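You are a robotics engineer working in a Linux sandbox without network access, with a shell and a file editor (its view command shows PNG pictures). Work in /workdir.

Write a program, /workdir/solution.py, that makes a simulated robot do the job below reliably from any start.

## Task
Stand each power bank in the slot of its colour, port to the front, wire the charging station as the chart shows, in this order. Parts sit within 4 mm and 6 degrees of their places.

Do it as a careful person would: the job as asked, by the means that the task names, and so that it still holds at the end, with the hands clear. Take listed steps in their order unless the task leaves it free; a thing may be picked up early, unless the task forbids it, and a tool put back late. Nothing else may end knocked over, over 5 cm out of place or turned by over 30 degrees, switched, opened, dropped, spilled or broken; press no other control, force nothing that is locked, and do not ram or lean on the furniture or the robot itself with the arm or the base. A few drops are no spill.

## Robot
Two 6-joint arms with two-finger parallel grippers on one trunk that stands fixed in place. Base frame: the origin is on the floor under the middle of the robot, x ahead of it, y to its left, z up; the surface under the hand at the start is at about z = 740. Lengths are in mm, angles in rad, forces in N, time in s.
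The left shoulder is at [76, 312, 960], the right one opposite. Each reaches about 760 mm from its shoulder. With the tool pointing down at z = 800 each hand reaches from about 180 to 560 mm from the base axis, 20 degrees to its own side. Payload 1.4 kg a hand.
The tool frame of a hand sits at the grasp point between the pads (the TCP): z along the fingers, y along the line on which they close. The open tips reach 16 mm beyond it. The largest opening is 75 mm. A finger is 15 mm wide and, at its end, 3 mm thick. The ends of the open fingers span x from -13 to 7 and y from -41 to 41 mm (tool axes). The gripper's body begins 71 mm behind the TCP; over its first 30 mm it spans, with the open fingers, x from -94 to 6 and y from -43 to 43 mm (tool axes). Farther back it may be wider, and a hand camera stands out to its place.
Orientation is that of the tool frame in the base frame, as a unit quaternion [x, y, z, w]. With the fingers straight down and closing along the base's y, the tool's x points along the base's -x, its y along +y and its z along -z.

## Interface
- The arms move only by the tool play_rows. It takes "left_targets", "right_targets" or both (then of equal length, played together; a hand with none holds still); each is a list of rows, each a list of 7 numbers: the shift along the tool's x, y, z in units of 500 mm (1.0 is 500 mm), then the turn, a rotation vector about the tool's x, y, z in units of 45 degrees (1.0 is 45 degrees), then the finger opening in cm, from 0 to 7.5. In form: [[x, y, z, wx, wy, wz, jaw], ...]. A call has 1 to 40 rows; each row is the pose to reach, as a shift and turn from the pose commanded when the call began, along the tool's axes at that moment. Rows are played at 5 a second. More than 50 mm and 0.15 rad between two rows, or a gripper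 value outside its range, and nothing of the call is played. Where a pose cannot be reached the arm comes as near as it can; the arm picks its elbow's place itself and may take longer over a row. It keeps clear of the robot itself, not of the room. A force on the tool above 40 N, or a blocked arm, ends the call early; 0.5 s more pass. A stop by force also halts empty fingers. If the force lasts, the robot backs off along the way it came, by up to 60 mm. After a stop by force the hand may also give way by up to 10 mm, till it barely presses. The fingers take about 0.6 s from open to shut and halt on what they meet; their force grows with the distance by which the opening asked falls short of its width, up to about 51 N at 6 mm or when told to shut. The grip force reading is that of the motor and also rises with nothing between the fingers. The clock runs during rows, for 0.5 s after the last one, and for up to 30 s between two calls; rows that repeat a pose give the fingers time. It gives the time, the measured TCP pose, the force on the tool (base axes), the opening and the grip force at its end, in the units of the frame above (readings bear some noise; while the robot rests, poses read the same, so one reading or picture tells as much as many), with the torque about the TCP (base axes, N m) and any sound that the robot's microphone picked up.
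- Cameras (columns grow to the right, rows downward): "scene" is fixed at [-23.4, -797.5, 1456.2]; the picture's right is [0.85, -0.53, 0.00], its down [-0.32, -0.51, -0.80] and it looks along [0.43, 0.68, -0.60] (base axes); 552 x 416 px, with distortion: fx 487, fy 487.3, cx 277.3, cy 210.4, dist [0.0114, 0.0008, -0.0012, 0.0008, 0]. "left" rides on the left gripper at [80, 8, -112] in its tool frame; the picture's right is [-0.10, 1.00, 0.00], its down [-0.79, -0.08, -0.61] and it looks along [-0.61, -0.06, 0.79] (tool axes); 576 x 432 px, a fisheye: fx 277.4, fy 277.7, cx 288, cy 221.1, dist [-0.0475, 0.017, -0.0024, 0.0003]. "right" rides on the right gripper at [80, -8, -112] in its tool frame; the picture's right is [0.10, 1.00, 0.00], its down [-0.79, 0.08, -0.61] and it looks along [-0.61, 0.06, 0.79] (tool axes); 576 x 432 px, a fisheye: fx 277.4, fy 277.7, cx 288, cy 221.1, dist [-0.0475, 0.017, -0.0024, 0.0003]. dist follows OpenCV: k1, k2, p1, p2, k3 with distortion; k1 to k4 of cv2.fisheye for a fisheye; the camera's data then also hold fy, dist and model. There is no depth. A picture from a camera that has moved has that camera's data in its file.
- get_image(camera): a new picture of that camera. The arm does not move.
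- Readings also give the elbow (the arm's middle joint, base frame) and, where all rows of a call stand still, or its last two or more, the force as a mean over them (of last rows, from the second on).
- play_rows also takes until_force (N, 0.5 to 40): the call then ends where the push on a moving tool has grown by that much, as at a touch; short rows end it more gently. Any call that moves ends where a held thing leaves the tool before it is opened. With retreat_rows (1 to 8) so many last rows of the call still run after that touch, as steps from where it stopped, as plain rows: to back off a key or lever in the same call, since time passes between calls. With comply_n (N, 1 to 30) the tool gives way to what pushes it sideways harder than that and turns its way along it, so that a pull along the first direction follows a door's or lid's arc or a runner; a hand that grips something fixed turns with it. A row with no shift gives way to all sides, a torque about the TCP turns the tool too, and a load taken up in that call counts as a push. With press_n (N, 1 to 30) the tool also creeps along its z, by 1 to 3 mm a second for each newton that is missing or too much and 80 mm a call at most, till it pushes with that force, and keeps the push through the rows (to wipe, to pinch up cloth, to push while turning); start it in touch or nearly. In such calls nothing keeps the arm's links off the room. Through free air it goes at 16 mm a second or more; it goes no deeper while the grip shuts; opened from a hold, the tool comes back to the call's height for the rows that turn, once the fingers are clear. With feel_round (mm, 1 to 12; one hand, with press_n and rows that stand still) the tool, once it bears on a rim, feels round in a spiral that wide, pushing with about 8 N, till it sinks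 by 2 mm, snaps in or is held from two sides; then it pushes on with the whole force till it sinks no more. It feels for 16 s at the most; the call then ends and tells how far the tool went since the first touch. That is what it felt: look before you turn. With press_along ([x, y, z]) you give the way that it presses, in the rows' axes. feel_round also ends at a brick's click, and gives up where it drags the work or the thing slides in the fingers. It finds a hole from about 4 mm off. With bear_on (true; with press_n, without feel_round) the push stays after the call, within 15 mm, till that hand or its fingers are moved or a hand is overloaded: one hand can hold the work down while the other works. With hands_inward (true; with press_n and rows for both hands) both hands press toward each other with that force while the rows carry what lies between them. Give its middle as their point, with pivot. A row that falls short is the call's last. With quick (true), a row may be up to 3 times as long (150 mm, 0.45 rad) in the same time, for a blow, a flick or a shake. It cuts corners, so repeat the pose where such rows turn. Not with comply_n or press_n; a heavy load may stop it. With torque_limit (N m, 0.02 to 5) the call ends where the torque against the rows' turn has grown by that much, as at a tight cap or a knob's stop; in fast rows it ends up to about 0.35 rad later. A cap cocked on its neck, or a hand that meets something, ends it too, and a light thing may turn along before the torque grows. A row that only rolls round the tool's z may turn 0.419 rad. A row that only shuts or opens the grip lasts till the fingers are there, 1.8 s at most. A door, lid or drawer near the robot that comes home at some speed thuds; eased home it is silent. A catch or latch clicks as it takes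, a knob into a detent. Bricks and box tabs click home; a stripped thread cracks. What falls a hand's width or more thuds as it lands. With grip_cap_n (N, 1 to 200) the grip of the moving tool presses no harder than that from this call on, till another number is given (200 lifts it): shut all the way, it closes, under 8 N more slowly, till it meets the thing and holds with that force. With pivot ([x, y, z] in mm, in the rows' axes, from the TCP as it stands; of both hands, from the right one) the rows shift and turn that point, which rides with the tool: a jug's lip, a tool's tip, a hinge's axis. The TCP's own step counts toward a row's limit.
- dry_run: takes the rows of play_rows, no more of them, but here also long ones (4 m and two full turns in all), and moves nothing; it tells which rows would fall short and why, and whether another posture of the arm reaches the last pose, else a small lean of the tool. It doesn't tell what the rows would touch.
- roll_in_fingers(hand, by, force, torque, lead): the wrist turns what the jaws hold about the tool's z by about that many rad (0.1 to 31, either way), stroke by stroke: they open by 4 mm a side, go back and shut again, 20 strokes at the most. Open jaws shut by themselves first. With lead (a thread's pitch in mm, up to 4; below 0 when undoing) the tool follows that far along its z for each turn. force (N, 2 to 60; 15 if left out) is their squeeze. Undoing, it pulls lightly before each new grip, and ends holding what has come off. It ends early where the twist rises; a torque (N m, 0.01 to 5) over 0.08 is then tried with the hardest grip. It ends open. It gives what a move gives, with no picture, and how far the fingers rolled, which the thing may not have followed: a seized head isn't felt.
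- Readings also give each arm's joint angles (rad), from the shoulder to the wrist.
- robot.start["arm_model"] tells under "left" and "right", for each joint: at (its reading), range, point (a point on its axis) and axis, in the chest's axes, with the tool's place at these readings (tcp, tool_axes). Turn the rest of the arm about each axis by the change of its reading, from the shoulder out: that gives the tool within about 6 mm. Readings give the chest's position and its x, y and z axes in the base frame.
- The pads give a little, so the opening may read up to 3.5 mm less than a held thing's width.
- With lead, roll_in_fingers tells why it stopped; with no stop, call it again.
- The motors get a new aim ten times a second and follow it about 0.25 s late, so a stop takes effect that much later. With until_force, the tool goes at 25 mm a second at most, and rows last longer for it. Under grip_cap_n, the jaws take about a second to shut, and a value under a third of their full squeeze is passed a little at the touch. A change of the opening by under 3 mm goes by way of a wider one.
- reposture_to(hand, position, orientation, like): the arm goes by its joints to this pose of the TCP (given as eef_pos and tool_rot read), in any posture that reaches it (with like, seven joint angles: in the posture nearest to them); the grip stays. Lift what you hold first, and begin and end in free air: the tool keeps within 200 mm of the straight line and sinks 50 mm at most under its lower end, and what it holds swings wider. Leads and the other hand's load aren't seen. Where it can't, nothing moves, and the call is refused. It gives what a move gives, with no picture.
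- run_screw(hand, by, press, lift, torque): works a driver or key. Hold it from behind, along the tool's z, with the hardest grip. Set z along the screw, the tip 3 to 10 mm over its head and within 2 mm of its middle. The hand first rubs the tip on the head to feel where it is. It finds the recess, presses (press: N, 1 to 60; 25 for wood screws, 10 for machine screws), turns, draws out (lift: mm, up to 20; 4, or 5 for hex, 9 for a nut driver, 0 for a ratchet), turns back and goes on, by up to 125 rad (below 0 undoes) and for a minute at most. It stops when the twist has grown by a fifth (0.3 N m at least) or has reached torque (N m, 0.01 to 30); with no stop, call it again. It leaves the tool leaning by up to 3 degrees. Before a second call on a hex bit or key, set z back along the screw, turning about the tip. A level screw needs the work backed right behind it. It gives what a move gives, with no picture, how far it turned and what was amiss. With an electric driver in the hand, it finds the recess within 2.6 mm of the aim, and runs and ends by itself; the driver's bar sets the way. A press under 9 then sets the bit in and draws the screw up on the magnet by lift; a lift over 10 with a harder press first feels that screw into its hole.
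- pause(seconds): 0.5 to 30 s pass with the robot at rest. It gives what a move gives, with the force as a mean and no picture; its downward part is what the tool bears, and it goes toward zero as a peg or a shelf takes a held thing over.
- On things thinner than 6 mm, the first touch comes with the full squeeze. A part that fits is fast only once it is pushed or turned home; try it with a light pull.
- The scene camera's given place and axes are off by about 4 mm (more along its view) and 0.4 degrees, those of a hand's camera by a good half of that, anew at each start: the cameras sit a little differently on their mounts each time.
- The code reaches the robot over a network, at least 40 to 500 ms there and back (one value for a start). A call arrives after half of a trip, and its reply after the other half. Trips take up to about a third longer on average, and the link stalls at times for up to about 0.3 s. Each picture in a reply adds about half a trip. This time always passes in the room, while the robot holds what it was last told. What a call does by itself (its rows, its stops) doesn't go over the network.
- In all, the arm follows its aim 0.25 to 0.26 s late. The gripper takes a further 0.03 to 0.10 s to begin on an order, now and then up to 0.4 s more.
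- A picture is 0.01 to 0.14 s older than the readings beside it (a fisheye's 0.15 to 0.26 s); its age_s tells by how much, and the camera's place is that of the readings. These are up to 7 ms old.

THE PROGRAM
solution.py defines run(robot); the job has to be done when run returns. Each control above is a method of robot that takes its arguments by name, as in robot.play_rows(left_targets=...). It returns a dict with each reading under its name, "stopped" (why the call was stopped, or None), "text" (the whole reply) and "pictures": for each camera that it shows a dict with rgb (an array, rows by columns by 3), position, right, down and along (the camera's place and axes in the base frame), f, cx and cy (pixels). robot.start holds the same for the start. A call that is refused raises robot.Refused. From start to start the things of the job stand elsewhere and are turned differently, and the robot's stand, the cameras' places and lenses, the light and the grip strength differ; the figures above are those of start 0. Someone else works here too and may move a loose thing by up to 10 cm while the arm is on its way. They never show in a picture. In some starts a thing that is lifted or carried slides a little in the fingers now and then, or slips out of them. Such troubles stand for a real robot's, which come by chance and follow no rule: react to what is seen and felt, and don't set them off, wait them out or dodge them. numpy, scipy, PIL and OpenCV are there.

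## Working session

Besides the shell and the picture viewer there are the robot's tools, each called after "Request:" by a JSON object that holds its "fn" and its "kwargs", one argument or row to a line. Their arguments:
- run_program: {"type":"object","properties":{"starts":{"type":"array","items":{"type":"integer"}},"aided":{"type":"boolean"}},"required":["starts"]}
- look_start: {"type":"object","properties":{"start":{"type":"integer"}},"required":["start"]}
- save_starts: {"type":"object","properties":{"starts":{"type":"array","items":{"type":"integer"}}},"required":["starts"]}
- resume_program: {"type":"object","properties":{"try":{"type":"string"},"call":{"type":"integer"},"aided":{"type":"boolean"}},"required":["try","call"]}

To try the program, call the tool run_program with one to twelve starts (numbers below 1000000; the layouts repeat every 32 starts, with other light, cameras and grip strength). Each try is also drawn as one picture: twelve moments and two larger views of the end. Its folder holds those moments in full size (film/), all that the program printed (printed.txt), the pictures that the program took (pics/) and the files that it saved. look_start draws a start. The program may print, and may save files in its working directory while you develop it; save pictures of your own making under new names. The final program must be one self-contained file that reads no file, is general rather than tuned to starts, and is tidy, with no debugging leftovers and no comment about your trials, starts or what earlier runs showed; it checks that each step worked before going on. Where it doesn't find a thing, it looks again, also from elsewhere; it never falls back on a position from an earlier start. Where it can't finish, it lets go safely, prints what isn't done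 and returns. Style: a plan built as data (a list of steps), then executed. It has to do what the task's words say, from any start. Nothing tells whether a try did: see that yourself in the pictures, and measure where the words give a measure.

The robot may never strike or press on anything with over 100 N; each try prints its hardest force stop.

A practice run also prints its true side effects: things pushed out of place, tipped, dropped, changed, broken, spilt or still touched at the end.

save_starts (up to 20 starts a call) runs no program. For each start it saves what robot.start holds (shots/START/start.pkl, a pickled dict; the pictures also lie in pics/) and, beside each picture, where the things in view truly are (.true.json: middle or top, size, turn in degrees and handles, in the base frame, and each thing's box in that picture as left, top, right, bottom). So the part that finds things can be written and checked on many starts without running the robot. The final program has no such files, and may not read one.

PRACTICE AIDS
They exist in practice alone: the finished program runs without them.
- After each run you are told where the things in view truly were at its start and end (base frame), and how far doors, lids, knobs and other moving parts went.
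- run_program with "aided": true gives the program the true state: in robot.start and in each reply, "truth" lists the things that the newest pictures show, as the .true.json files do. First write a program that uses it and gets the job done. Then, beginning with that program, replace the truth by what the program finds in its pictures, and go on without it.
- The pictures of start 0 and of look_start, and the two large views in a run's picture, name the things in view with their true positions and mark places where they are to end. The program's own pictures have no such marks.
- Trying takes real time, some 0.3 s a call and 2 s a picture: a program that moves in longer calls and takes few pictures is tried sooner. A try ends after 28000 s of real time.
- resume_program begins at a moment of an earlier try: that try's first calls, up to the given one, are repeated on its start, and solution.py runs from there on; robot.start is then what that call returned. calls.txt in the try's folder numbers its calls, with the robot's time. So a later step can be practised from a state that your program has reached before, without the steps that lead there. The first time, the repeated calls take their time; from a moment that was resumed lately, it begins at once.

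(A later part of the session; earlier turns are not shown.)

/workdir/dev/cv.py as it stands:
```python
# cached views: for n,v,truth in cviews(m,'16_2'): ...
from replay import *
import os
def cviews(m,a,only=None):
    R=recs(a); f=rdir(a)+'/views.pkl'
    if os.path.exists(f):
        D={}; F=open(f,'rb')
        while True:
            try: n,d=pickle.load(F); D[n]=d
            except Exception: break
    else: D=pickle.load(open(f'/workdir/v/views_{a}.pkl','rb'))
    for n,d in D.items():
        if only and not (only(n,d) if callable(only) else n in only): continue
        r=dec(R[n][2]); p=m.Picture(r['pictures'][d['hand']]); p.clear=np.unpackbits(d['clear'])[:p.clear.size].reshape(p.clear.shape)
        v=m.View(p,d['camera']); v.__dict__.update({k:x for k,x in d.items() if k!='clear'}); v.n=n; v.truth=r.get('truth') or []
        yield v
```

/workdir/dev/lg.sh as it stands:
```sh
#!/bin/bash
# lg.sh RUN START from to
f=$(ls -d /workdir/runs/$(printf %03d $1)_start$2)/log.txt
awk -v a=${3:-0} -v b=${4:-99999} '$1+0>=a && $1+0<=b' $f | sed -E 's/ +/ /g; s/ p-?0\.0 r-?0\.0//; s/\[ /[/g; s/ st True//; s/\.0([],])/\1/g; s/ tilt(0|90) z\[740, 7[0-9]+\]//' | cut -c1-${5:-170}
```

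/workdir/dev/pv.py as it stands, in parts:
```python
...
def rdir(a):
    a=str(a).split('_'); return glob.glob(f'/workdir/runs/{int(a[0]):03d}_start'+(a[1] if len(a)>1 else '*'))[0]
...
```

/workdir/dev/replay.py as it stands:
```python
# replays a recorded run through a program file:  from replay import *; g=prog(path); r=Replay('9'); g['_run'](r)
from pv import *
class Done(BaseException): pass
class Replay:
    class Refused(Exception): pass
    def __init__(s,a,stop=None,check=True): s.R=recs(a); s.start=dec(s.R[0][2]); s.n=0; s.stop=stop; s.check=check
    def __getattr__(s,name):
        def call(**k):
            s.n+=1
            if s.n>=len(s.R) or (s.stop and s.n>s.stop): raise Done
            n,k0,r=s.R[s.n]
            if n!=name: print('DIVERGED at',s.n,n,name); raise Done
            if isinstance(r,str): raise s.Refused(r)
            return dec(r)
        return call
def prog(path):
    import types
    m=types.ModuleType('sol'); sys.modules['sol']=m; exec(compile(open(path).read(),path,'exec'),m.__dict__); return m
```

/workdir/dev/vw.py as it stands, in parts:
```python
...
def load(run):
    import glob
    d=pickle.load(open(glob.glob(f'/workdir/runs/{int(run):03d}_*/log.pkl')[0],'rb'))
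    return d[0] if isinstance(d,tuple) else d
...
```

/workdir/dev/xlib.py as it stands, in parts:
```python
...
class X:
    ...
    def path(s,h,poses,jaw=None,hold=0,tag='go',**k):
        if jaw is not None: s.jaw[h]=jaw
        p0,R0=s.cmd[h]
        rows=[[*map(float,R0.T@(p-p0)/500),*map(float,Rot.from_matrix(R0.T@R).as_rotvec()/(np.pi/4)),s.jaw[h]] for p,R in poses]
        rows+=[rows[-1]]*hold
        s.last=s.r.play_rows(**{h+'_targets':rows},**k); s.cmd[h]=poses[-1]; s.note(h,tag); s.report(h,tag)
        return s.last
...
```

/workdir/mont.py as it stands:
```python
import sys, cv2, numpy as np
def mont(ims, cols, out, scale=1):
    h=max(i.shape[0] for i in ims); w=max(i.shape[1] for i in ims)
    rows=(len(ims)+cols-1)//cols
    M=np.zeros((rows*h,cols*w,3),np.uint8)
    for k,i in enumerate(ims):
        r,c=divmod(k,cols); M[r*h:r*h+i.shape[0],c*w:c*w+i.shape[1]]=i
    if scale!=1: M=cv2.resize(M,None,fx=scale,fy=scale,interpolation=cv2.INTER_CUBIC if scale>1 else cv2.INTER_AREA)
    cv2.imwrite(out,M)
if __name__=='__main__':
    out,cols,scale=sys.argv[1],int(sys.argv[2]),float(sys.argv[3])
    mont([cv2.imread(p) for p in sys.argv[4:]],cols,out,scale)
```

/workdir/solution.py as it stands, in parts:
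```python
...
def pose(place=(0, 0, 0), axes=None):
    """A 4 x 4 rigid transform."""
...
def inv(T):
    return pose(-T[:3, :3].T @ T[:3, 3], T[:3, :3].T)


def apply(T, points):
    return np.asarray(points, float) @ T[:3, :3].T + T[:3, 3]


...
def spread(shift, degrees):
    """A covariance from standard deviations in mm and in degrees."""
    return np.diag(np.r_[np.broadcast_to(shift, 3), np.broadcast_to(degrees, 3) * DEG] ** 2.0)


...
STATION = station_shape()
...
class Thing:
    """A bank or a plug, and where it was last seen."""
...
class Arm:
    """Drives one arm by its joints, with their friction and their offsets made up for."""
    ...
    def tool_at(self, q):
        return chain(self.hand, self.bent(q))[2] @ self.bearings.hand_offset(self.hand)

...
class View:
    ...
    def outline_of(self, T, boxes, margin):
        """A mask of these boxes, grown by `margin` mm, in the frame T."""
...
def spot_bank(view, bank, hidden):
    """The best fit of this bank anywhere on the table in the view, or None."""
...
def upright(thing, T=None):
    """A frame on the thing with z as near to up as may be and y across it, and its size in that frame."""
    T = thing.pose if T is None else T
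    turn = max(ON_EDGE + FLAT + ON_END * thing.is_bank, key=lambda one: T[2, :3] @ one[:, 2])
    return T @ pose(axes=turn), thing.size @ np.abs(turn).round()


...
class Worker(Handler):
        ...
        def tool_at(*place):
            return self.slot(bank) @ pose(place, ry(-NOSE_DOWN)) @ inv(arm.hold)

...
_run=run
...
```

```bash
cd /workdir; dev/lg.sh 19 39 30 200 200 | grep -vE "look \[|shut"
```

```text
 30 67 found blue bank [-84.2 132.8 10.8] h-1.5 p-0.0 r-90.0 276 turn 1 | true power [425, 43, 751] h178
 32 71 found blue bank [-84.1 133. 10.8] h-1.6 p-0.0 r90.0 237 turn 2 | true power [425, 43, 751] h178
 34 75 see_again True [-84. 132.7 10.8] h-1.3 p-0.0 r90.0 fit 0.91/73 | true power [425, 43, 751] h178
 34 75 close_on left blue bank [413.2 39.2 744.2] yaw-2 lean-43 roll0 open 72 cost 1.0
 35 78 stroke miss [-2.1 0.4 1.8] F [-5.3, 3, 3.6]
 37 81 holding 55.9 hold [4.3 0. 3.5] h0.0 p42.9 r90.0
 37 81 rest blue bank [-126. 74. 50.] h110.5 p90.0 r-52.1 [369.1 -24.3 791.2] yaw74 lean47 roll-0
 39 88 see_held True fit 0.97/52 change [0.1 0.5 0. -0. 0.1 0.1] open 55.9
 40 90 release blue bank [-128.3 75.1 50. ] h-160.3 p89.5 r-145.3
 45 102 found blue bank [-127.9 77.1 49.5] h-136.6 p90.0 r-106.0 237 turn 137 | true power [382, -13, 790] h-15 tilt90 z[740, 840]
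 49 109 found blue bank [-127.6 76.8 49.3] h-114.1 p90.0 r-77.4 306 turn 114 | true power [382, -13, 790] h-15 tilt90 z[740, 840]
 51 113 see_again True [-127.9 76.3 49.5] h-125.8 p90.0 r-104.9 fit 0.91/73 | true power [382, -13, 790] h-15 tilt90 z[740, 840]
 51 113 close_on left blue bank [369.5 -17.6 804.3] yaw-16 lean-43 roll0 open 46 cost 0.0
 52 117 stroke miss [-0.8 0.6 0.6] F [-2.8, 3.4, 1.7]
 54 119 holding 21.7 hold [-9.5 0. -11.2] h-180.0 p46.9 r0.0
 54 119 rest blue bank [-82. 140. 28.] h30.0 [403.5 38.3 769.5] yaw-151 lean47 roll0
 57 130 see_held False fit 0.37/18 change [0. 0. 0. 0. 0. 0.] open 21.3
 58 132 release blue bank [-85.4 141.9 26.8] h30.0 p-0.1 r0.9
 66 149 found blue bank [-59.8 155.9 26.9] h29.6 319 turn -30 | true power [449, 64, 768] h-151 tilt180 z[740, 796]
 68 153 look_for_port True [-59.1 155.5 26.9] h29.0 | true power [449, 64, 768] h-151 tilt180 z[740, 796]
 70 155 see_again True [-60.4 155.2 27.5] h29.3 fit 0.81/65 | true power [449, 64, 768] h-151 tilt180 z[740, 796]
 70 155 close_on left blue bank [437.7 61.2 776.5] yaw29 lean-30 roll0 open 46 cost 0.8
 71 159 stroke miss [-0.2 -0.4 0.7] F [-0.8, -0.5, 2]
 73 161 holding 21.7 hold [-4. 0. -7.4] h-0.0 p29.9 r-0.0
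 75 164 see_held True fit 0.65/35 change [-1.2 0.1 0.3 0. -0.4 0. ] open 21.7
 76 168 stroke miss [-85.8 22.8 -6.2] F [-12, 1.6, 23.1]
 82 216 release blue bank [-45. 171.1 55.2] h-3.1 p14.4 r6.6
 87 224 see_port blue bank False [] | true power [444, 85, 768] h-178 tilt180 z[740, 796]
 89 227 see_port blue bank False [] | true power [444, 85, 768] h-178 tilt180 z[740, 796]
 91 230 see_port blue bank False [0.35 -3.16 13.26] | true power [444, 85, 768] h-178 tilt180 z[740, 796]
 91 230 TROUBLE in stand : the blue bank doesn't stand right
 91 230 recover
 91 230 === stand blue bank
 93 234 found blue bank [-64.9 175.7 26.7] h1.6 252 turn -2 | true power [444, 85, 768] h-178 tilt180 z[740, 796]
 95 239 look_for_port True [-64. 175.3 26.5] h1.8 | true power [444, 85, 768] h-178 tilt180 z[740, 796]
 97 242 see_again True [-65.4 175.8 27.8] h1.7 fit 0.89/71 | true power [444, 85, 768] h-178 tilt180 z[740, 796]
 97 242 close_on left blue bank [432.8 82.6 777.2] yaw1 lean-30 roll0 open 46 cost 0.8
 98 245 stroke miss [-0.4 0.4 0.4] F [-0.7, -0.7, 2.2]
 100 247 holding 21.7 hold [-3.9 0. -7.1] h0.0 p30.1 r0.0
 102 250 see_held True fit 0.64/34 change [-0.6 0.2 0.2 0.1 -0.3 0.1] open 21.7
 103 254 stroke miss [-7.1 -1.8 -14.3] F [0, -0.5, 5.6]
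 105 258 release blue bank [49.9 151.9 36.9] h-0.3 p-4.1 r0.3
 110 265 see_port blue bank True [0.87 0.52 -1.43] | true power [559, 62, 774] h-180 tilt180 z[746, 802]
 112 270 found red bank [52.5 384.6 26.2] h1.8 241 turn -2 | true power [560, 295, 768] h2
 114 273 see_again True [53. 384.9 26.4] h2.0 fit 0.89/71 | true power [560, 295, 768] h2
 114 273 close_on left red bank [553.2 291.1 776.1] yaw1 lean-15 roll0 open 46 cost 0.0
 115 277 stroke miss [0.7 0.3 -0.2] F [0.5, -0.2, 2]
 117 279 holding 21.7 hold [-2.4 0. -6.5] h0.0 p15.1 r-0.0
 117 279 rest red bank [-126. 294. 36.5] h0.0 p-0.0 r-40.0 [373.8 206.6 783.6] yaw-1 lean-15 roll-40
 119 284 see_held True fit 0.73/37 change [-1.9 0.3 -4. 0.2 -2.6 -0.1] open 21.7
 120 286 release red bank [-127.7 299.3 29. ] h0.2 p0.3 r-38.2
 123 290 lose red bank [-128. 299.]
 123 290 === stand red bank
 125 294 found red bank [-126.2 306.3 9.1] h0.0 p-0.0 r90.0 275 turn 0 | true power [383, 216, 751] h-1
 127 297 found red bank [-126.2 306.6 9.1] h-0.1 p-0.0 r90.0 235 turn 0 | true power [383, 216, 751] h-1
 129 301 see_again True [-125.6 305.8 10.4] h0.2 p-0.0 r90.0 fit 0.88/70 | true power [383, 216, 751] h-1
 129 301 close_on left red bank [373.4 213.9 745.4] yaw-0 lean-43 roll0 open 72 cost 1.0
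 130 304 stroke miss [-0.9 -0.9 1.8] F [-6, 1.1, 8.3]
 132 306 holding 55.9 hold [2.9 0. 4.2] h0.0 p43.2 r90.0
 132 306 rest red bank [-148. 228. 50.] h89.6 p90.0 r-72.5 [348.8 131.4 791.2] yaw74 lean47 roll-0
 134 315 see_held False fit 0.44/23 change [0. 0. 0. 0. 0. 0.] open 55.9
 135 317 release red bank [-147.8 227.9 50.5] h-55.3 p89.4 r-40.4
 140 328 found red bank [-146.6 230.6 47.9] h-139.7 p90.0 r-111.2 236 turn 140 | true power [362, 140, 790] h165 tilt90 z[740, 840]
 142 332 found red bank [-142.6 229.6 48. ] h-178.4 p90.0 r-160.6 238 turn 178 | true power [362, 140, 790] h165 tilt90 z[740, 840]
 144 336 see_again True [-144.1 229.2 48.4] h-173.3 p90.0 r-157.1 fit 0.89/71 | true power [362, 140, 790] h165 tilt90 z[740, 840]
 144 336 close_on left red bank [368.5 133.5 804.4] yaw-16 lean-43 roll0 open 46 cost 1.0
 145 339 stroke miss [-0.2 -1. 1.2] F [-1.1, -0.8, 3]
 147 341 holding 21.7 hold [-21.3 0. -0.2] h-180.0 p46.7 r0.0
 147 341 rest red bank [-104. 316. 28.] h60.0 [387.6 211.2 754.7] yaw-121 lean47 roll-0
 149 349 see_held False fit 0.34/18 change [0. 0. 0. 0. 0. 0.] open 21.7
 150 351 release red bank [-107.5 316.1 39.5] h59.7 p-0.1 r2.1
 155 364 found red bank [-90.7 339.4 26.2] h59.4 259 turn -59 | true power [418, 248, 768] h59
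 157 368 look_for_port True [-90.4 341. 26.2] h59.4 | true power [418, 248, 768] h59
 159 371 see_again True [-91.2 340.7 26.6] h59.5 fit 0.96/77 | true power [418, 248, 768] h59
 159 371 close_on left red bank [408. 248.5 776.3] yaw59 lean-15 roll0 open 46 cost 0.0
 160 374 stroke miss [-0.5 0.3 -0.7] F [0.6, -1.1, 2.6]
 162 376 holding 21.7 hold [-2. 0. -6.8] h0.0 p14.9 r-0.0
 164 381 see_held True fit 0.64/32 change [-0.7 -0.1 0.8 0. -1.1 0.3] open 21.7
 165 384 stroke miss [-9. -0. -17.] F [-0.4, 0.2, 3.2]
 169 393 release red bank [51.3 248.4 39.4] h-0.2 p-4.2 r0.4
 174 401 see_port red bank False [0.8 0.58 6.02] | true power [556, 158, 779] h-1 tilt5 z[746, 811]
 176 404 see_port red bank False [0.75 2.14 5.92] | true power [556, 158, 779] h-1 tilt5 z[746, 811]
 178 408 see_port red bank False [0.41 -1.02 5.77] | true power [556, 158, 779] h-1 tilt5 z[746, 811]
 178 408 TROUBLE in stand : the red bank doesn't stand right
 178 408 recover
 178 408 === stand red bank
 180 411 found red bank [49.2 247.2 36.3] h-0.7 237 turn 1 | true power [556, 158, 779] h-1 tilt5 z[746, 811]
 182 414 see_again True [45.6 247.7 36.6] h0.0 fit 0.75/60 | true power [556, 158, 779] h-1 tilt5 z[746, 811]
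 182 414 close_on left red bank [543.9 154. 786.3] yaw-1 lean-15 roll0 open 46 cost 0.0
 183 418 stroke miss [-2. 0. -1.7] F [-2, 1, 1]
 185 420 holding 21.7 hold [0.2 0. -5.1] h-0.0 p14.6 r0.0
 187 423 see_held True fit 0.61/28 change [1.9 0. 0.3 0.1 3.1 -0.1] open 21.7
 188 426 stroke miss [-6.9 -0.8 -17. ] F [0.9, 0.5, 0.5]
 190 430 release red bank [47.5 248.8 40.4] h-0.5 p-3.6 r0.6
 195 438 see_port red bank True [0.82 0.33 3.99] | true power [553, 158, 779] h-1 tilt6 z[746, 812]
 197 445 cpu 16
```

View /workdir/runs/019_start39/film.png

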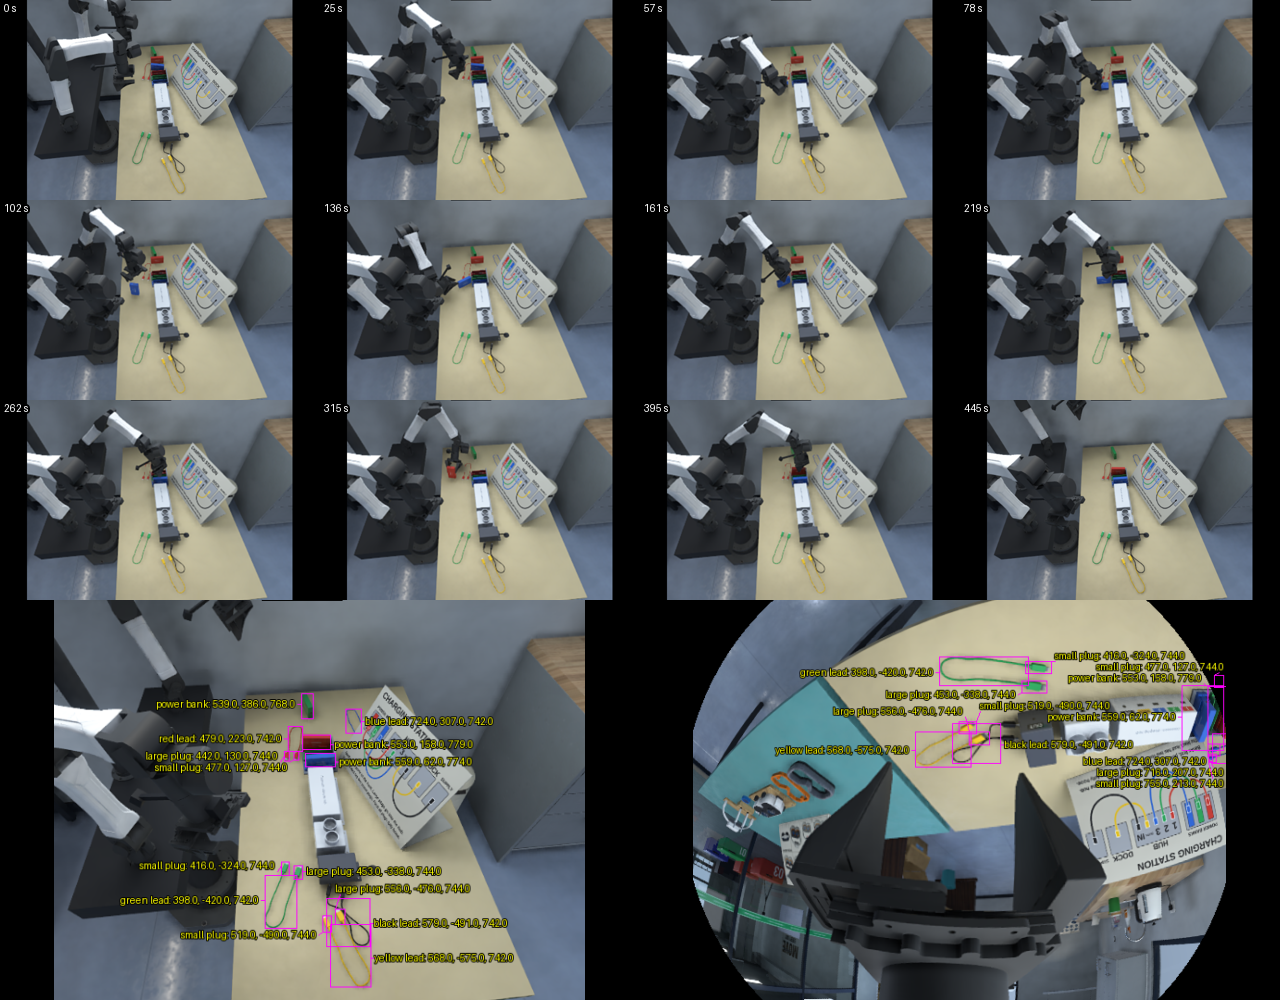

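```bash
cd /workdir && grep -h "see_port" runs/01[6-9]*/log.txt | sed -E 's/ +/ /g' | cut -d' ' -f4- | cut -c1-120; python3 dev/pv.py 19_39 3 0.9 - 57 75 149 164 187 195; for s in 4 7; do python3 -c "
import json;print([(t['name'],t['centre'][:2]) for t in json.load(open('shots/$s/pics/000_scene.true.json'))['things'] if 'lead' in t['name']])"; done
```

```text
see_port blue bank True [ 0.89 0.45 -1.48] st True | true power [509.0, 112.0, 774.0] h0 tilt0 z[746.0, 802.0]
see_port red bank True [ 0.75 0.62 -0.41] st True | true power [510.0, 208.0, 774.0] h0 tilt0 z[746.0, 802.0]
see_port green bank False [0.05 0. 2. ] st True | true power [509.0, 161.0, 774.0] h-180 tilt0 z[746.0, 802.0]
see_port green bank False [0.02 0. 2. ] st True | true power [509.0, 161.0, 774.0] h-180 tilt0 z[746.0, 802.0]
see_port green bank False [0.03 0. 2. ] st True | true power [509.0, 161.0, 774.0] h-180 tilt0 z[746.0, 802.0]
see_port green bank False [0.06 0. 2. ] st True | true power [509.0, 160.0, 774.0] h-180 tilt0 z[746.0, 802.0]
see_port green bank False [0.03 0. 2. ] st True | true power [509.0, 160.0, 774.0] h-180 tilt0 z[746.0, 802.0]
see_port green bank False [0.02 0. 2. ] st True | true power [509.0, 160.0, 774.0] h-180 tilt0 z[746.0, 802.0]
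see_port green bank False [0.04 0. 2. ] st True | true power [509.0, 160.0, 774.0] h-180 tilt0 z[746.0, 802.0]
see_port green bank False [0.02 0. 2. ] st True | true power [509.0, 160.0, 774.0] h-180 tilt0 z[746.0, 802.0]
see_port green bank False [0.04 0. 2. ] st True | true power [509.0, 160.0, 774.0] h-180 tilt0 z[746.0, 802.0]
see_port red bank False [] st True | true power [510.0, 208.0, 774.0] h0 tilt0 z[746.0, 802.0]
see_port blue bank True [ 0.84 0.75 -1.57] st True | true power [559.0, 213.0, 774.0] h0 tilt0 z[746.0, 802.0]
see_port red bank True [ 0.74 0.13 -1.37] st True | true power [559.0, 308.0, 774.0] h0 tilt0 z[746.0, 802.0]
see_port green bank True [ 0.66 0.56 -1.66] st True | true power [559.0, 260.0, 774.0] h0 tilt0 z[746.0, 802.0]
see_port green bank False [] st True | true power [559.0, 260.0, 774.0] h0 tilt0 z[746.0, 802.0]
see_port red bank False [] st True | true power [559.0, 308.0, 774.0] h0 tilt0 z[746.0, 802.0]
see_port red bank False [] st True | true power [561.0, 308.0, 774.0] h0 tilt0 z[746.0, 802.0]
see_port red bank False [] st True | true power [561.0, 308.0, 774.0] h0 tilt0 z[746.0, 802.0]
see_port red bank False [] st True | true power [561.0, 308.0, 774.0] h0 tilt0 z[746.0, 802.0]
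see_port blue bank True [ 0.79 0.69 -1.61] st True | true power [509.0, 263.0, 774.0] h0 tilt0 z[746.0, 802.0]
see_port red bank True [ 0.74 -0.09 -1.02] st True | true power [510.0, 358.0, 774.0] h0 tilt0 z[746.0, 802.0]
see_port green bank False [ 0.73 -0.04 8.64] st True | true power [511.0, 310.0, 778.0] h0 tilt5 z[746.0, 811.0]
see_port green bank False [0.7 0.02 8.75] st True | true power [511.0, 310.0, 778.0] h0 tilt5 z[746.0, 811.0]
see_port green bank False [ 0.68 -0.02 8.67] st True | true power [511.0, 310.0, 778.0] h0 tilt5 z[746.0, 811.0]
see_port green bank True [ 0.65 -0.84 -1.61] st True | true power [509.0, 309.0, 774.0] h0 tilt0 z[746.0, 802.0]
see_port blue bank False [] st True | true power [509.0, 263.0, 774.0] h0 tilt0 z[746.0, 802.0]
see_port green bank False [] st True | true power [509.0, 309.0, 774.0] h0 tilt0 z[746.0, 802.0]
see_port green bank False [] st True | true power [509.0, 309.0, 774.0] h0 tilt0 z[746.0, 802.0]
see_port green bank False [] st True | true power [509.0, 309.0, 774.0] h0 tilt0 z[746.0, 802.0]
see_port red bank False [] st True | true power [510.0, 358.0, 774.0] h0 tilt0 z[746.0, 802.0]
see_port blue bank True [ 0.79 0.89 -1.46] st True | true power [509.0, 63.0, 774.0] h0 tilt0 z[746.0, 802.0]
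see_port red bank True [ 0.75 0.08 -1.45] st True | true power [509.0, 158.0, 774.0] h0 tilt0 z[746.0, 802.0]
see_port green bank False [0.05 0. 2. ] st True | true power [509.0, 110.0, 774.0] h-180 tilt0 z[746.0, 802.0]
see_port green bank False [0.03 0. 2. ] st True | true power [509.0, 110.0, 774.0] h-180 tilt0 z[746.0, 802.0]
see_port green bank False [0.05 0. 2. ] st True | true power [509.0, 110.0, 774.0] h-180 tilt0 z[746.0, 802.0]
see_port green bank True [ 0.66 0.53 -1.67] st True | true power [509.0, 110.0, 774.0] h0 tilt0 z[746.0, 802.0]
see_port blue bank True [ 0.87 0.05 -1.49] st True | true power [559.0, 212.0, 774.0] h0 tilt0 z[746.0, 802.0]
see_port red bank True [ 0.73 -0.32 -1.58] st True | true power [559.0, 308.0, 774.0] h0 tilt0 z[746.0, 802.0]
see_port green bank True [ 0.7 -0.07 -1.54] st True | true power [559.0, 260.0, 774.0] h0 tilt0 z[746.0, 802.0]
see_port blue bank True [ 0.79 0.71 -1.59] st True | true power [509.0, 62.0, 774.0] h0 tilt0 z[746.0, 802.0]
see_port red bank True [ 0.75 0.49 -1.37] st True | true power [509.0, 158.0, 774.0] h0 tilt0 z[746.0, 802.0]
see_port green bank True [ 0.69 0.03 -1.51] st True | true power [509.0, 110.0, 774.0] h0 tilt0 z[746.0, 802.0]
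see_port blue bank True [ 0.83 0.86 -1.56] st True | true power [559.0, 213.0, 774.0] h0 tilt0 z[746.0, 802.0]
see_port red bank True [ 0.73 0.56 -1.53] st True | true power [559.0, 309.0, 774.0] h0 tilt0 z[746.0, 802.0]
see_port green bank True [ 0.69 0.57 -1.63] st True | true power [559.0, 260.0, 774.0] h0 tilt0 z[746.0, 802.0]
see_port blue bank True [ 0.77 0.42 -1.58] st True | true power [559.0, 262.0, 774.0] h0 tilt0 z[746.0, 802.0]
see_port red bank True [ 0.66 0.4 -1.56] st True | true power [559.0, 358.0, 774.0] h0 tilt0 z[746.0, 802.0]
see_port green bank True [ 0.66 0.06 -1.61] st True | true power [559.0, 310.0, 774.0] h0 tilt0 z[746.0, 802.0]
see_port blue bank True [ 0.88 0.66 -1.43] st True | true power [509.0, 212.0, 774.0] h-180 tilt180 z[746.0, 802.0]
see_port red bank True [ 0.8 -0.74 -1.39] st True | true power [509.0, 307.0, 774.0] h0 tilt0 z[746.0, 802.0]
see_port blue bank True [ 0.76 0.6 -1.58] st True | true power [559.0, 113.0, 774.0] h-180 tilt180 z[746.0, 802.0]
see_port red bank True [ 0.65 0.64 -1.58] st True 
see_port blue bank False [] st True | true power [444.0, 85.0, 768.0] h-178 tilt180 z[740.0, 796.0]
see_port blue bank False [] st True | true power [444.0, 85.0, 768.0] h-178 tilt180 z[740.0, 796.0]
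see_port blue bank False [ 0.35 -3.16 13.26] st True | true power [444.0, 85.0, 768.0] h-178 tilt180 z[740.0, 796.0]
see_port blue bank True [ 0.87 0.52 -1.43] st True | true power [559.0, 62.0, 774.0] h-180 tilt180 z[746.0, 802.0]
see_port red bank False [0.8 0.58 6.02] st True | true power [556.0, 158.0, 779.0] h-1 tilt5 z[746.0, 811.0]
see_port red bank False [0.75 2.14 5.92] st True | true power [556.0, 158.0, 779.0] h-1 tilt5 z[746.0, 811.0]
see_port red bank False [ 0.41 -1.02 5.77] st True | true power [556.0, 158.0, 779.0] h-1 tilt5 z[746.0, 811.0]
see_port red bank True [0.82 0.33 3.99] st True | true power [553.0, 158.0, 779.0] h-1 tilt6 z[746.0, 812.0]
see_port blue bank True [ 0.71 0.64 -1.57] st True | true power [509.0, 212.0, 774.0] h-180 tilt180 z[746.0, 802.0]
see_port red bank True [ 0.79 -0.34 -1.54] st True | true power [509.0, 307.0, 774.0] h-180 tilt180 z[746.0, 802.0]
[('red lead', [425.0, 354.0]), ('green lead', [421.0, -416.0]), ('blue lead', [697.0, 298.0]), ('yellow lead', [433.0, -356.0]), ('black lead', [660.0, -444.0])]
[('red lead', [481.0, 220.0]), ('green lead', [398.0, -420.0]), ('blue lead', [724.0, 307.0]), ('yellow lead', [568.0, -575.0]), ('black lead', [579.0, -491.0])]
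```

View /workdir/v/a.png

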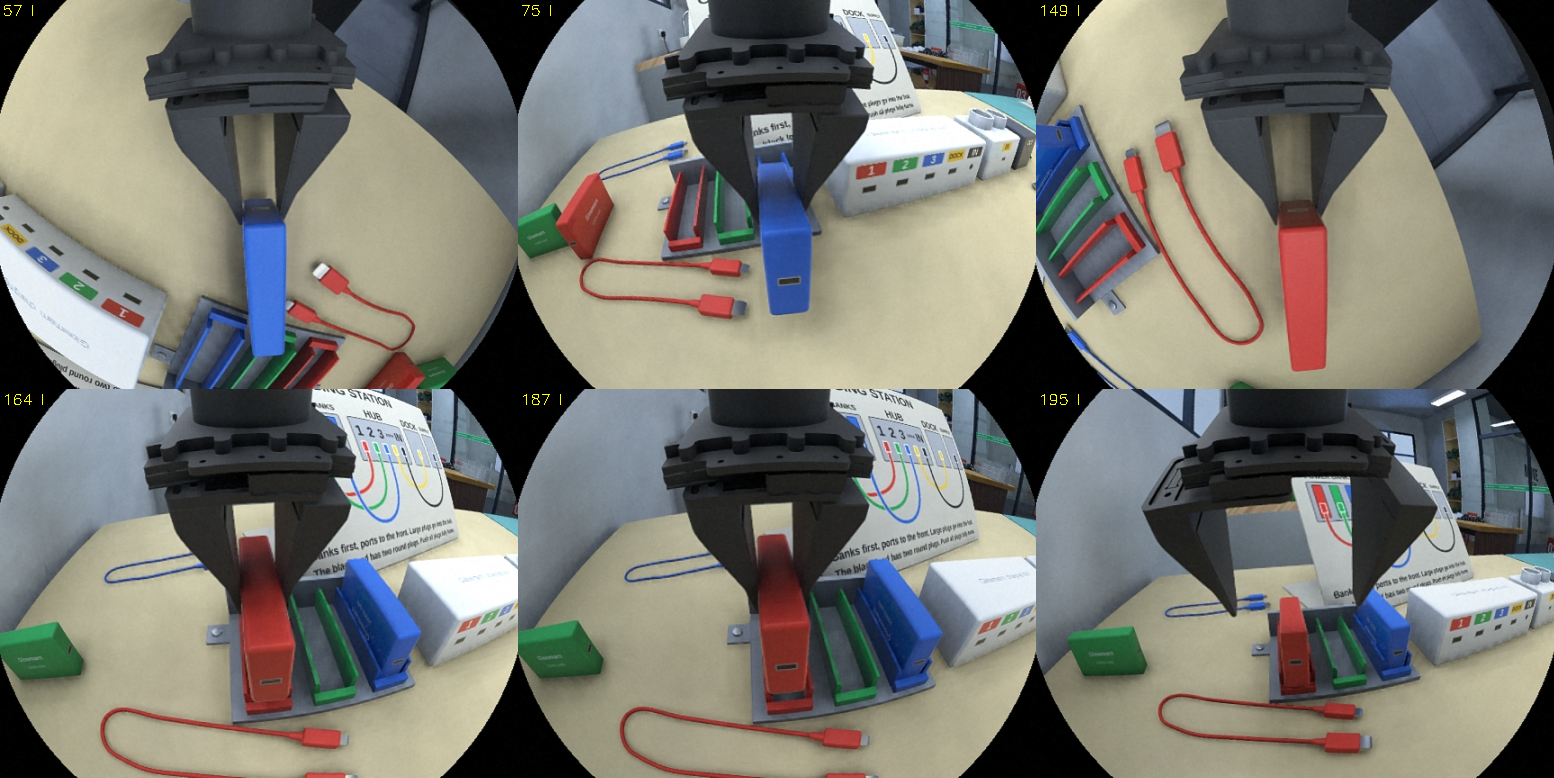

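```bash
cd /workdir && for f in runs/01[7-9]*/log.txt; do echo $f; sed -E 's/ +/ /g; s/\[ /[/g' $f | awk '/see_held/{h=$0} /stroke miss/{s=$0} /release .* bank \[(4|5)[0-9]\./{print "  ",h; print "  ",s; print "  ",$0}' | cut -c1-100 | paste - - - | sed -E 's/[0-9]+ [0-9]+ (see_held|stroke|release)/\1/g; s/open 2[0-9.]+ st True//; s/F \[[^]]*\]//; s/\s+/ /g'; done; for s in 33 36 42; do dev/lg.sh 19 $s | grep -A8 "lean47" | grep -E "rest|see_held|release|found" | cut -c1-120; done
```

```text
runs/017_start13/log.txt
 see_held True fit 0.69/34 change [0.3 0.1 -0. -0.1 -0. 0.2] stroke miss [-7.6 -0.9 -14.3] release blue bank [49.5 152.1 36.1] h-0.1 p-3.7 r0.4
 see_held True fit 0.95/45 change [-2.5 0.2 1.3 -0.1 -0.4 0.1] stroke miss [-5.7 -1.7 -14.7] release red bank [48.5 248.1 36.6] h-0.1 p-3.4 r-0.1
 see_held True fit 0.96/48 change [1. 0.2 0.8 -0. -0.7 -0.1] stroke miss [-5.7 -1.5 -14.7] release green bank [49.4 200.2 35.9] h-0.2 p-3.8 r0.1
runs/017_start8/log.txt
 see_held False fit 0.58/25 change [0. 0. 0. 0. 0. 0.] stroke miss [-7.8 -1.1 -15.8] release blue bank [50.9 151.6 35.5] h-0.4 p-4.4 r0.1
 see_held True fit 0.90/42 change [0.9 -0.1 -0.7 -0.2 -0.7 0.5] stroke miss [-7.3 -0.5 -15.4] release red bank [51.1 246.9 34.6] h-0.3 p-4.2 r0.1
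 see_held True fit 0.70/34 change [-0.3 0.2 -0.5 -0.1 0.5 0.2] stroke miss [-6.1 -0.2 -11.5] release green bank [48.8 200.5 39.7] h-0.2 p-4.0 r0.1
runs/018_start13/log.txt
 see_held True fit 0.82/41 change [-0.7 0.1 0.1 -0.1 -0. 0.1] stroke miss [-6.2 -0.6 -14.1] release blue bank [50.1 152.6 36.3] h-0.1 p-3.7 r0.4
 see_held True fit 0.60/28 change [-1.6 -0.2 0.4 0. 0.8 0.2] stroke miss [-4.6 -0.9 -13.3] release red bank [49.9 248. 37.1] h-0.2 p-3.7 r0.1
 see_held True fit 0.98/49 change [-0.3 0.1 -0.1 -0.2 0.3 -0. ] stroke miss [-4.9 -0.3 -13.2] release green bank [49.1 201.8 36.9] h0.1 p-3.6 r-0.0
runs/018_start16/log.txt
 see_held False fit 0.49/23 change [0. 0. 0. 0. 0. 0.] stroke miss [-7.6 -0.8 -14.6] release blue bank [51. 153. 34.9] h-0.0 p-3.8 r0.1
 see_held True fit 0.70/32 change [-0.5 -0.1 1.2 0. -0.8 0.3] stroke miss [-5.5 -1.2 -15.3] release red bank [51.3 247.8 35.3] h-0.2 p-4.0 r0.0
 see_held True fit 0.71/34 change [0.1 0. 0.8 -0.1 -0.2 0.2] stroke miss [-5.1 -0.9 -13.9] release green bank [48.3 200.4 36.8] h-0.3 p-3.5 r0.1
runs/019_start33/log.txt
 see_held True fit 0.64/31 change [0.7 0.1 0.3 -0. -1. -0. ] stroke miss [-6.3 -1.4 -14.8] release blue bank [50.8 152.3 34.9] h-0.1 p-3.9 r0.0
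 see_held True fit 0.77/39 change [-0.5 0.1 0.4 -0.1 -0.4 0.1] stroke miss [-5.2 -0.9 -14.5] release red bank [49.2 247.2 36.9] h-0.2 p-4.1 r-0.1
runs/019_start36/log.txt
 see_held True fit 0.63/30 change [0.5 0.1 0.4 0. 1. -0.1] stroke miss [-6.5 -1.2 -15.1] release blue bank [53.4 152. 36.3] h-0.2 p-4.3 r0.3
 see_held True fit 0.67/34 change [-0.8 -0. 0.9 -0. 0. 0.3] stroke miss [-6.5 -1.9 -14.2] release red bank [50.7 248. 33.5] h-0.1 p-3.6 r0.2
runs/019_start39/log.txt
 see_held True fit 0.64/34 change [-0.6 0.2 0.2 0.1 -0.3 0.1] stroke miss [-7.1 -1.8 -14.3] release blue bank [49.9 151.9 36.9] h-0.3 p-4.1 r0.3
 see_held True fit 0.64/32 change [-0.7 -0.1 0.8 0. -1.1 0.3] stroke miss [-9. -0. -17.] release red bank [51.3 248.4 39.4] h-0.2 p-4.2 r0.4
 see_held True fit 0.61/28 change [1.9 0. 0.3 0.1 3.1 -0.1] stroke miss [-6.9 -0.8 -17. ] release red bank [47.5 248.8 40.4] h-0.5 p-3.6 r0.6
runs/019_start42/log.txt
 see_held True fit 0.67/33 change [0.4 0.1 0.5 -0.1 -0.3 0.2] stroke miss [-5.6 -1.4 -14. ] release blue bank [48.9 152.1 37.3] h-0.2 p-3.7 r0.2
 see_held True fit 0.74/37 change [0.8 0. 0.2 -0. -0.7 0.1] stroke miss [-5.6 -0.3 -14.3] release red bank [49.5 247.2 34.8] h0.3 p-4.1 r-0.1
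 39 84 rest blue bank [-82. 52. 50.] h-139.5 p90.0 r38.5 [369.7 106.7 788.7] yaw90 lean47 roll-0
 41 92 see_held True fit 0.98/52 change [3.7 1.4 -0. 0.1 0.3 0.3] open 55.9
 42 94 release blue bank [-83.1 50.8 51. ] h-99.7 p89.2 r-99.5
 47 107 found blue bank [-82.8 51.8 49.1] h-26.0 p90.0 r-19.2 235 turn 26 | true power [377, 111, 790] h0 tilt90 z[740, 
 49 111 found blue bank [-82.4 51.8 49.1] h-36.3 p90.0 r-27.6 229 turn 36 | true power [377, 111, 790] h0 tilt90 z[740, 
 54 121 rest blue bank [-126. 140. 28.] h-60.0 [321.6 211.9 769.3] yaw119 lean47 roll0
 57 132 see_held True fit 0.95/54 change [-1.4 -0.2 -0.2 -0.2 -0.3 -0.2] open 21.7
 58 134 release blue bank [-125. 138.4 29.2] h-60.2 p-0.8 r-0.1
 63 147 found blue bank [-125.2 140.2 27.3] h-59.8 232 turn 60 | true power [335, 200, 768] h120 tilt180 z[740, 796]
 102 230 rest red bank [6. 338. 50.] h-143.4 p90.0 r-8.0 [465.4 394.3 758.7] yaw135 lean47 roll-0
 105 241 see_held True fit 0.65/35 change [1. 0.8 0.3 -0. 0.2 0.2] open 55.9
 106 243 release red bank [6.6 339.6 53.3] h-178.7 p88.9 r135.7
 112 259 found red bank [6.3 339.8 49.8] h-32.9 p90.0 r94.0 237 turn 33 | true power [466, 400, 790] h-136 tilt90 z[740,
 114 263 found red bank [6. 340.1 49.8] h53.7 p90.0 r-166.1 230 turn -54 | true power [466, 400, 790] h-136 tilt90 z[740
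 119 274 rest red bank [-60. 404. 28.] h-30.0 p-0.0 r180.0 [383.9 471.7 768.6] yaw150 lean47 roll0
 121 286 see_held True fit 0.95/47 change [-0.9 0.3 1.5 0.2 0.4 0.3] open 21.7
 122 288 release red bank [-60.9 404.9 32.6] h-29.8 p-0.9 r179.9
 127 299 found red bank [-60.1 403.5 27.9] h-30.1 234 turn 30 | true power [399, 463, 768] h-30
 37 83 rest blue bank [-82. 228. 50.] h-89.0 p90.0 r90.0 [416.5 193. 791.1] yaw92 lean47 roll0
 39 92 see_held True fit 0.99/52 change [-0.3 1. 0. -0. 0.1 0.1] open 55.7
 40 94 release blue bank [-83.3 229.5 50.3] h-91.9 p89.6 r-92.3
 49 114 found blue bank [-84.2 230.4 49.1] h-75.0 p90.0 r98.6 204 turn 75 | true power [425, 190, 790] h0 tilt90 z[740, 
 51 118 found blue bank [-39.7 221.2 27.1] h0.2 268 turn 0 | true power [425, 190, 790] h0 tilt90 z[740, 840]
 60 136 rest blue bank [-82. 140. 28.] h30.0 p0.0 r-180.0 [407. 100.9 769.2] yaw-148 lean47 roll-0
 63 148 see_held True fit 0.98/49 change [-1.3 0.2 0.1 0.1 0.3 0.1] open 21.8
 64 150 release blue bank [-80.8 139.3 30.1] h29.9 p-0.6 r-179.8
 70 166 found blue bank [-80.8 138.5 27. ] h29.1 231 turn -29 | true power [428, 98, 768] h-150 tilt180 z[740, 796]
 111 246 rest red bank [-82. 162. 50.] h-77.6 p90.0 r101.5 [418.2 126.1 790.1] yaw92 lean47 roll0
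 118 256 found red bank [-89.9 235.4 9.3] h-11.8 p0.0 r-90.0 274 turn 12 | true power [419, 195, 751] h-82
 125 270 rest red bank [-126. 162. 50.] h88.9 p90.0 r-75.0 [375. 134.3 791.1] yaw-103 lean47 roll0
 127 278 see_held True fit 0.60/32 change [0.1 -0.7 0. 0. 0.1 -0.2] open 55.7
 128 280 release red bank [-126.7 160.7 52.2] h150.9 p89.2 r166.1
 133 290 found red bank [-126. 159.2 48.4] h-46.6 p90.0 r-25.6 234 turn 47 | true power [383, 119, 790] h-15 tilt90 z[74
 135 294 found red bank [-125.7 159.6 48.4] h-33.1 p90.0 r-15.3 229 turn 33 | true power [383, 119, 790] h-15 tilt90 z[7
 140 304 rest red bank [-82. 250. 28.] h45.0 [405. 208.2 768.8] yaw-133 lean47 roll-0
 143 314 see_held True fit 0.97/50 change [-1.4 -0. 0. -0. -0.2 0. ] open 21.8
 144 316 release red bank [-81.4 250.7 29.8] h44.8 p-0.5 r0.3
 150 332 found red bank [-80.9 250. 26.4] h44.4 233 turn -44 | true power [428, 210, 768] h-135 tilt180 z[740, 796]
 37 79 rest blue bank [-82. 52. 50.] h-68.3 p90.0 r110.8 [379.3 107.7 789.5] yaw90 lean47 roll0
 39 87 see_held True fit 0.99/52 change [2. 1.9 -0. 0.1 0.2 0.5] open 55.8
 40 89 release blue bank [-83.2 51.8 50.4] h-70.0 p89.7 r-69.8
 45 103 found blue bank [-83. 53.3 49.5] h-77.1 p90.0 r-68.5 232 turn 77 | true power [377, 113, 790] h0 tilt90 z[740, 8
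 47 106 found blue bank [-38.8 39.5 27.5] h-1.2 277 turn 1 | no truth
 56 123 rest blue bank [-82. 140. 28.] h45.0 [369.4 189. 768.1] yaw-135 lean47 roll-0
 59 133 see_held True fit 0.91/44 change [0.2 -0.1 -0.5 0.1 -1.9 -0.1] open 21.7
 60 135 release blue bank [-81.6 140.8 28.9] h44.8 p-1.1 r0.2
 66 150 found blue bank [-80.9 140.3 27.4] h43.6 236 turn -44 | true power [378, 200, 768] h-136 tilt180 z[740, 796]
 105 227 rest red bank [-82. 426. 50.] h116.7 p90.0 r-62.0 [381.7 490.2 790.7] yaw-90 lean47 roll0
 107 235 see_held True fit 0.69/37 change [2.5 -1.2 0. 0.1 0.1 -0.7] open 55.8
 108 237 release red bank [-82.1 426.1 49.2] h-45.2 p89.8 r-45.0
 113 247 found red bank [-80.4 424.4 49.3] h-38.9 p90.0 r135.7 233 turn 39 | true power [380, 484, 790] h-1 tilt90 z[740
 115 251 found red bank [-37.3 431.8 27.3] h-0.9 271 turn 1 | no truth
 124 269 rest red bank [-82. 338. 28.] h-30.0 [367.7 405.5 767.2] yaw150 lean47 roll0
 127 281 see_held True fit 0.94/48 change [-0.9 0. 1.1 -0. -2.2 0.1] open 21.6
 128 283 release red bank [-81.5 338. 28.8] h-29.9 p-0.2 r0.2
 133 294 found red bank [-82.1 339.6 27.9] h-29.5 234 turn 29 | true power [378, 399, 768] h150 tilt180 z[740, 796]
```

```bash
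cd /workdir/dev && cat > t16.py <<'E'
from replay import *
import os
os.chdir('/tmp')
for a in ('18_13','18_16','19_39'):
    m=prog(rdir(a)+'/solution.py'); r=Replay(a); out=[]
    f=m.Arm.follow
    def g(s,path,rest=2,jaw=None,free=True):
        f(s,path,rest,jaw,free)
        if free: out.append((round(np.linalg.norm(m.apply(s.tool,m.FINGERTIP)-m.apply(s.tool_at(path[-1]),m.FINGERTIP))),r.n,rest))
    m.Arm.follow=g
    try: m._run(r)
    except Done: pass
    print(a,len(out),'median',np.median([o[0] for o in out]),sorted(out)[::-1][:8])
E
python3 t16.py 2>&1 | grep -v Trouble; cat > t17.py <<'E'
from cv import *
m=prog('/workdir/solution.py')
for a,n,ink,n0 in (('19_36',51,'blue',49),('19_42',47,'blue',45),('19_42',115,'red',113)):
  v0,v=list(cviews(m,a,[n0,n])); hid=v.outline_of(v.W,m.STATION.boxes,2); b=m.Thing('bank',ink)
  P=m.spot_bank(v0,b,v0.outline_of(v0.W,m.STATION.boxes,2)).pose
  fit=v.fit; 
  def spy(*a,**k):
      f=fit(*a,**k); print('  ',m.upright(b,f.pose)[1][2],m.apply(m.inv(v.W),f.pose[:3,3]).round(),round(f.share,2),round(f.found)); return f
  v.fit=spy; print(a,n); m.spot_bank(v,b,hid); print('  from before'); v.fit(b.shape,P,m.spread((2,10,10),(10,1,1)),(10,7,4,2,2))
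E
python3 t17.py; cd ..; python3 dev/pv.py 19_42 3 0.7 - 45 47 115
```

```text
18_13 145 median 2.0 [(17, 198, 3), (13, 87, 3), (12, 343, 3), (11, 75, 3), (10, 243, 3), (10, 94, 3), (9, 40, 3), (6, 375, 3)]
18_16 87 median 2.0 [(14, 25, 3), (13, 46, 3), (9, 78, 3), (7, 65, 3), (7, 3, 3), (6, 237, 3), (6, 160, 3), (5, 228, 3)]
blue True
red True
19_39 56 median 2.0 [(93, 74, 3), (15, 101, 3), (14, 3, 3), (13, 56, 3), (12, 163, 3), (12, 23, 3), (11, 186, 3), (11, 38, 3)]
19_36 51
   56.0 [-51. 222.  27.] 0.4 32
   22.0 [-35. 228.  10.] 0.1 8
   100.0 [-84. 228.  49.] 0.51 41
  from before
   100.0 [-83. 229.  49.] 0.53 43
19_42 47
   56.0 [-38.  39.  27.] 0.63 51
   22.0 [-21.  47.  10.] 0.08 6
   100.0 [-83.  49.  49.] 0.44 36
  from before
   100.0 [-83.  53.  49.] 0.96 76
19_42 115
   56.0 [1196. -488.   28.] 0.63 51
   56.0 [1426. -624.   28.] 0.71 57
   56.0 [-39. 431.  28.] 0.61 49
   22.0 [1337. -576.   10.] 0.56 45
   22.0 [1598. -732.   10.] 0.74 59
   22.0 [-40. 436.  10.] 0.15 12
   100.0 [1062. -404.   49.] 0.57 46
   100.0 [1265. -524.   49.] 0.4 32
   100.0 [-80. 426.  49.] 0.54 43
  from before
   100.0 [-79. 425.  48.] 0.55 44
```

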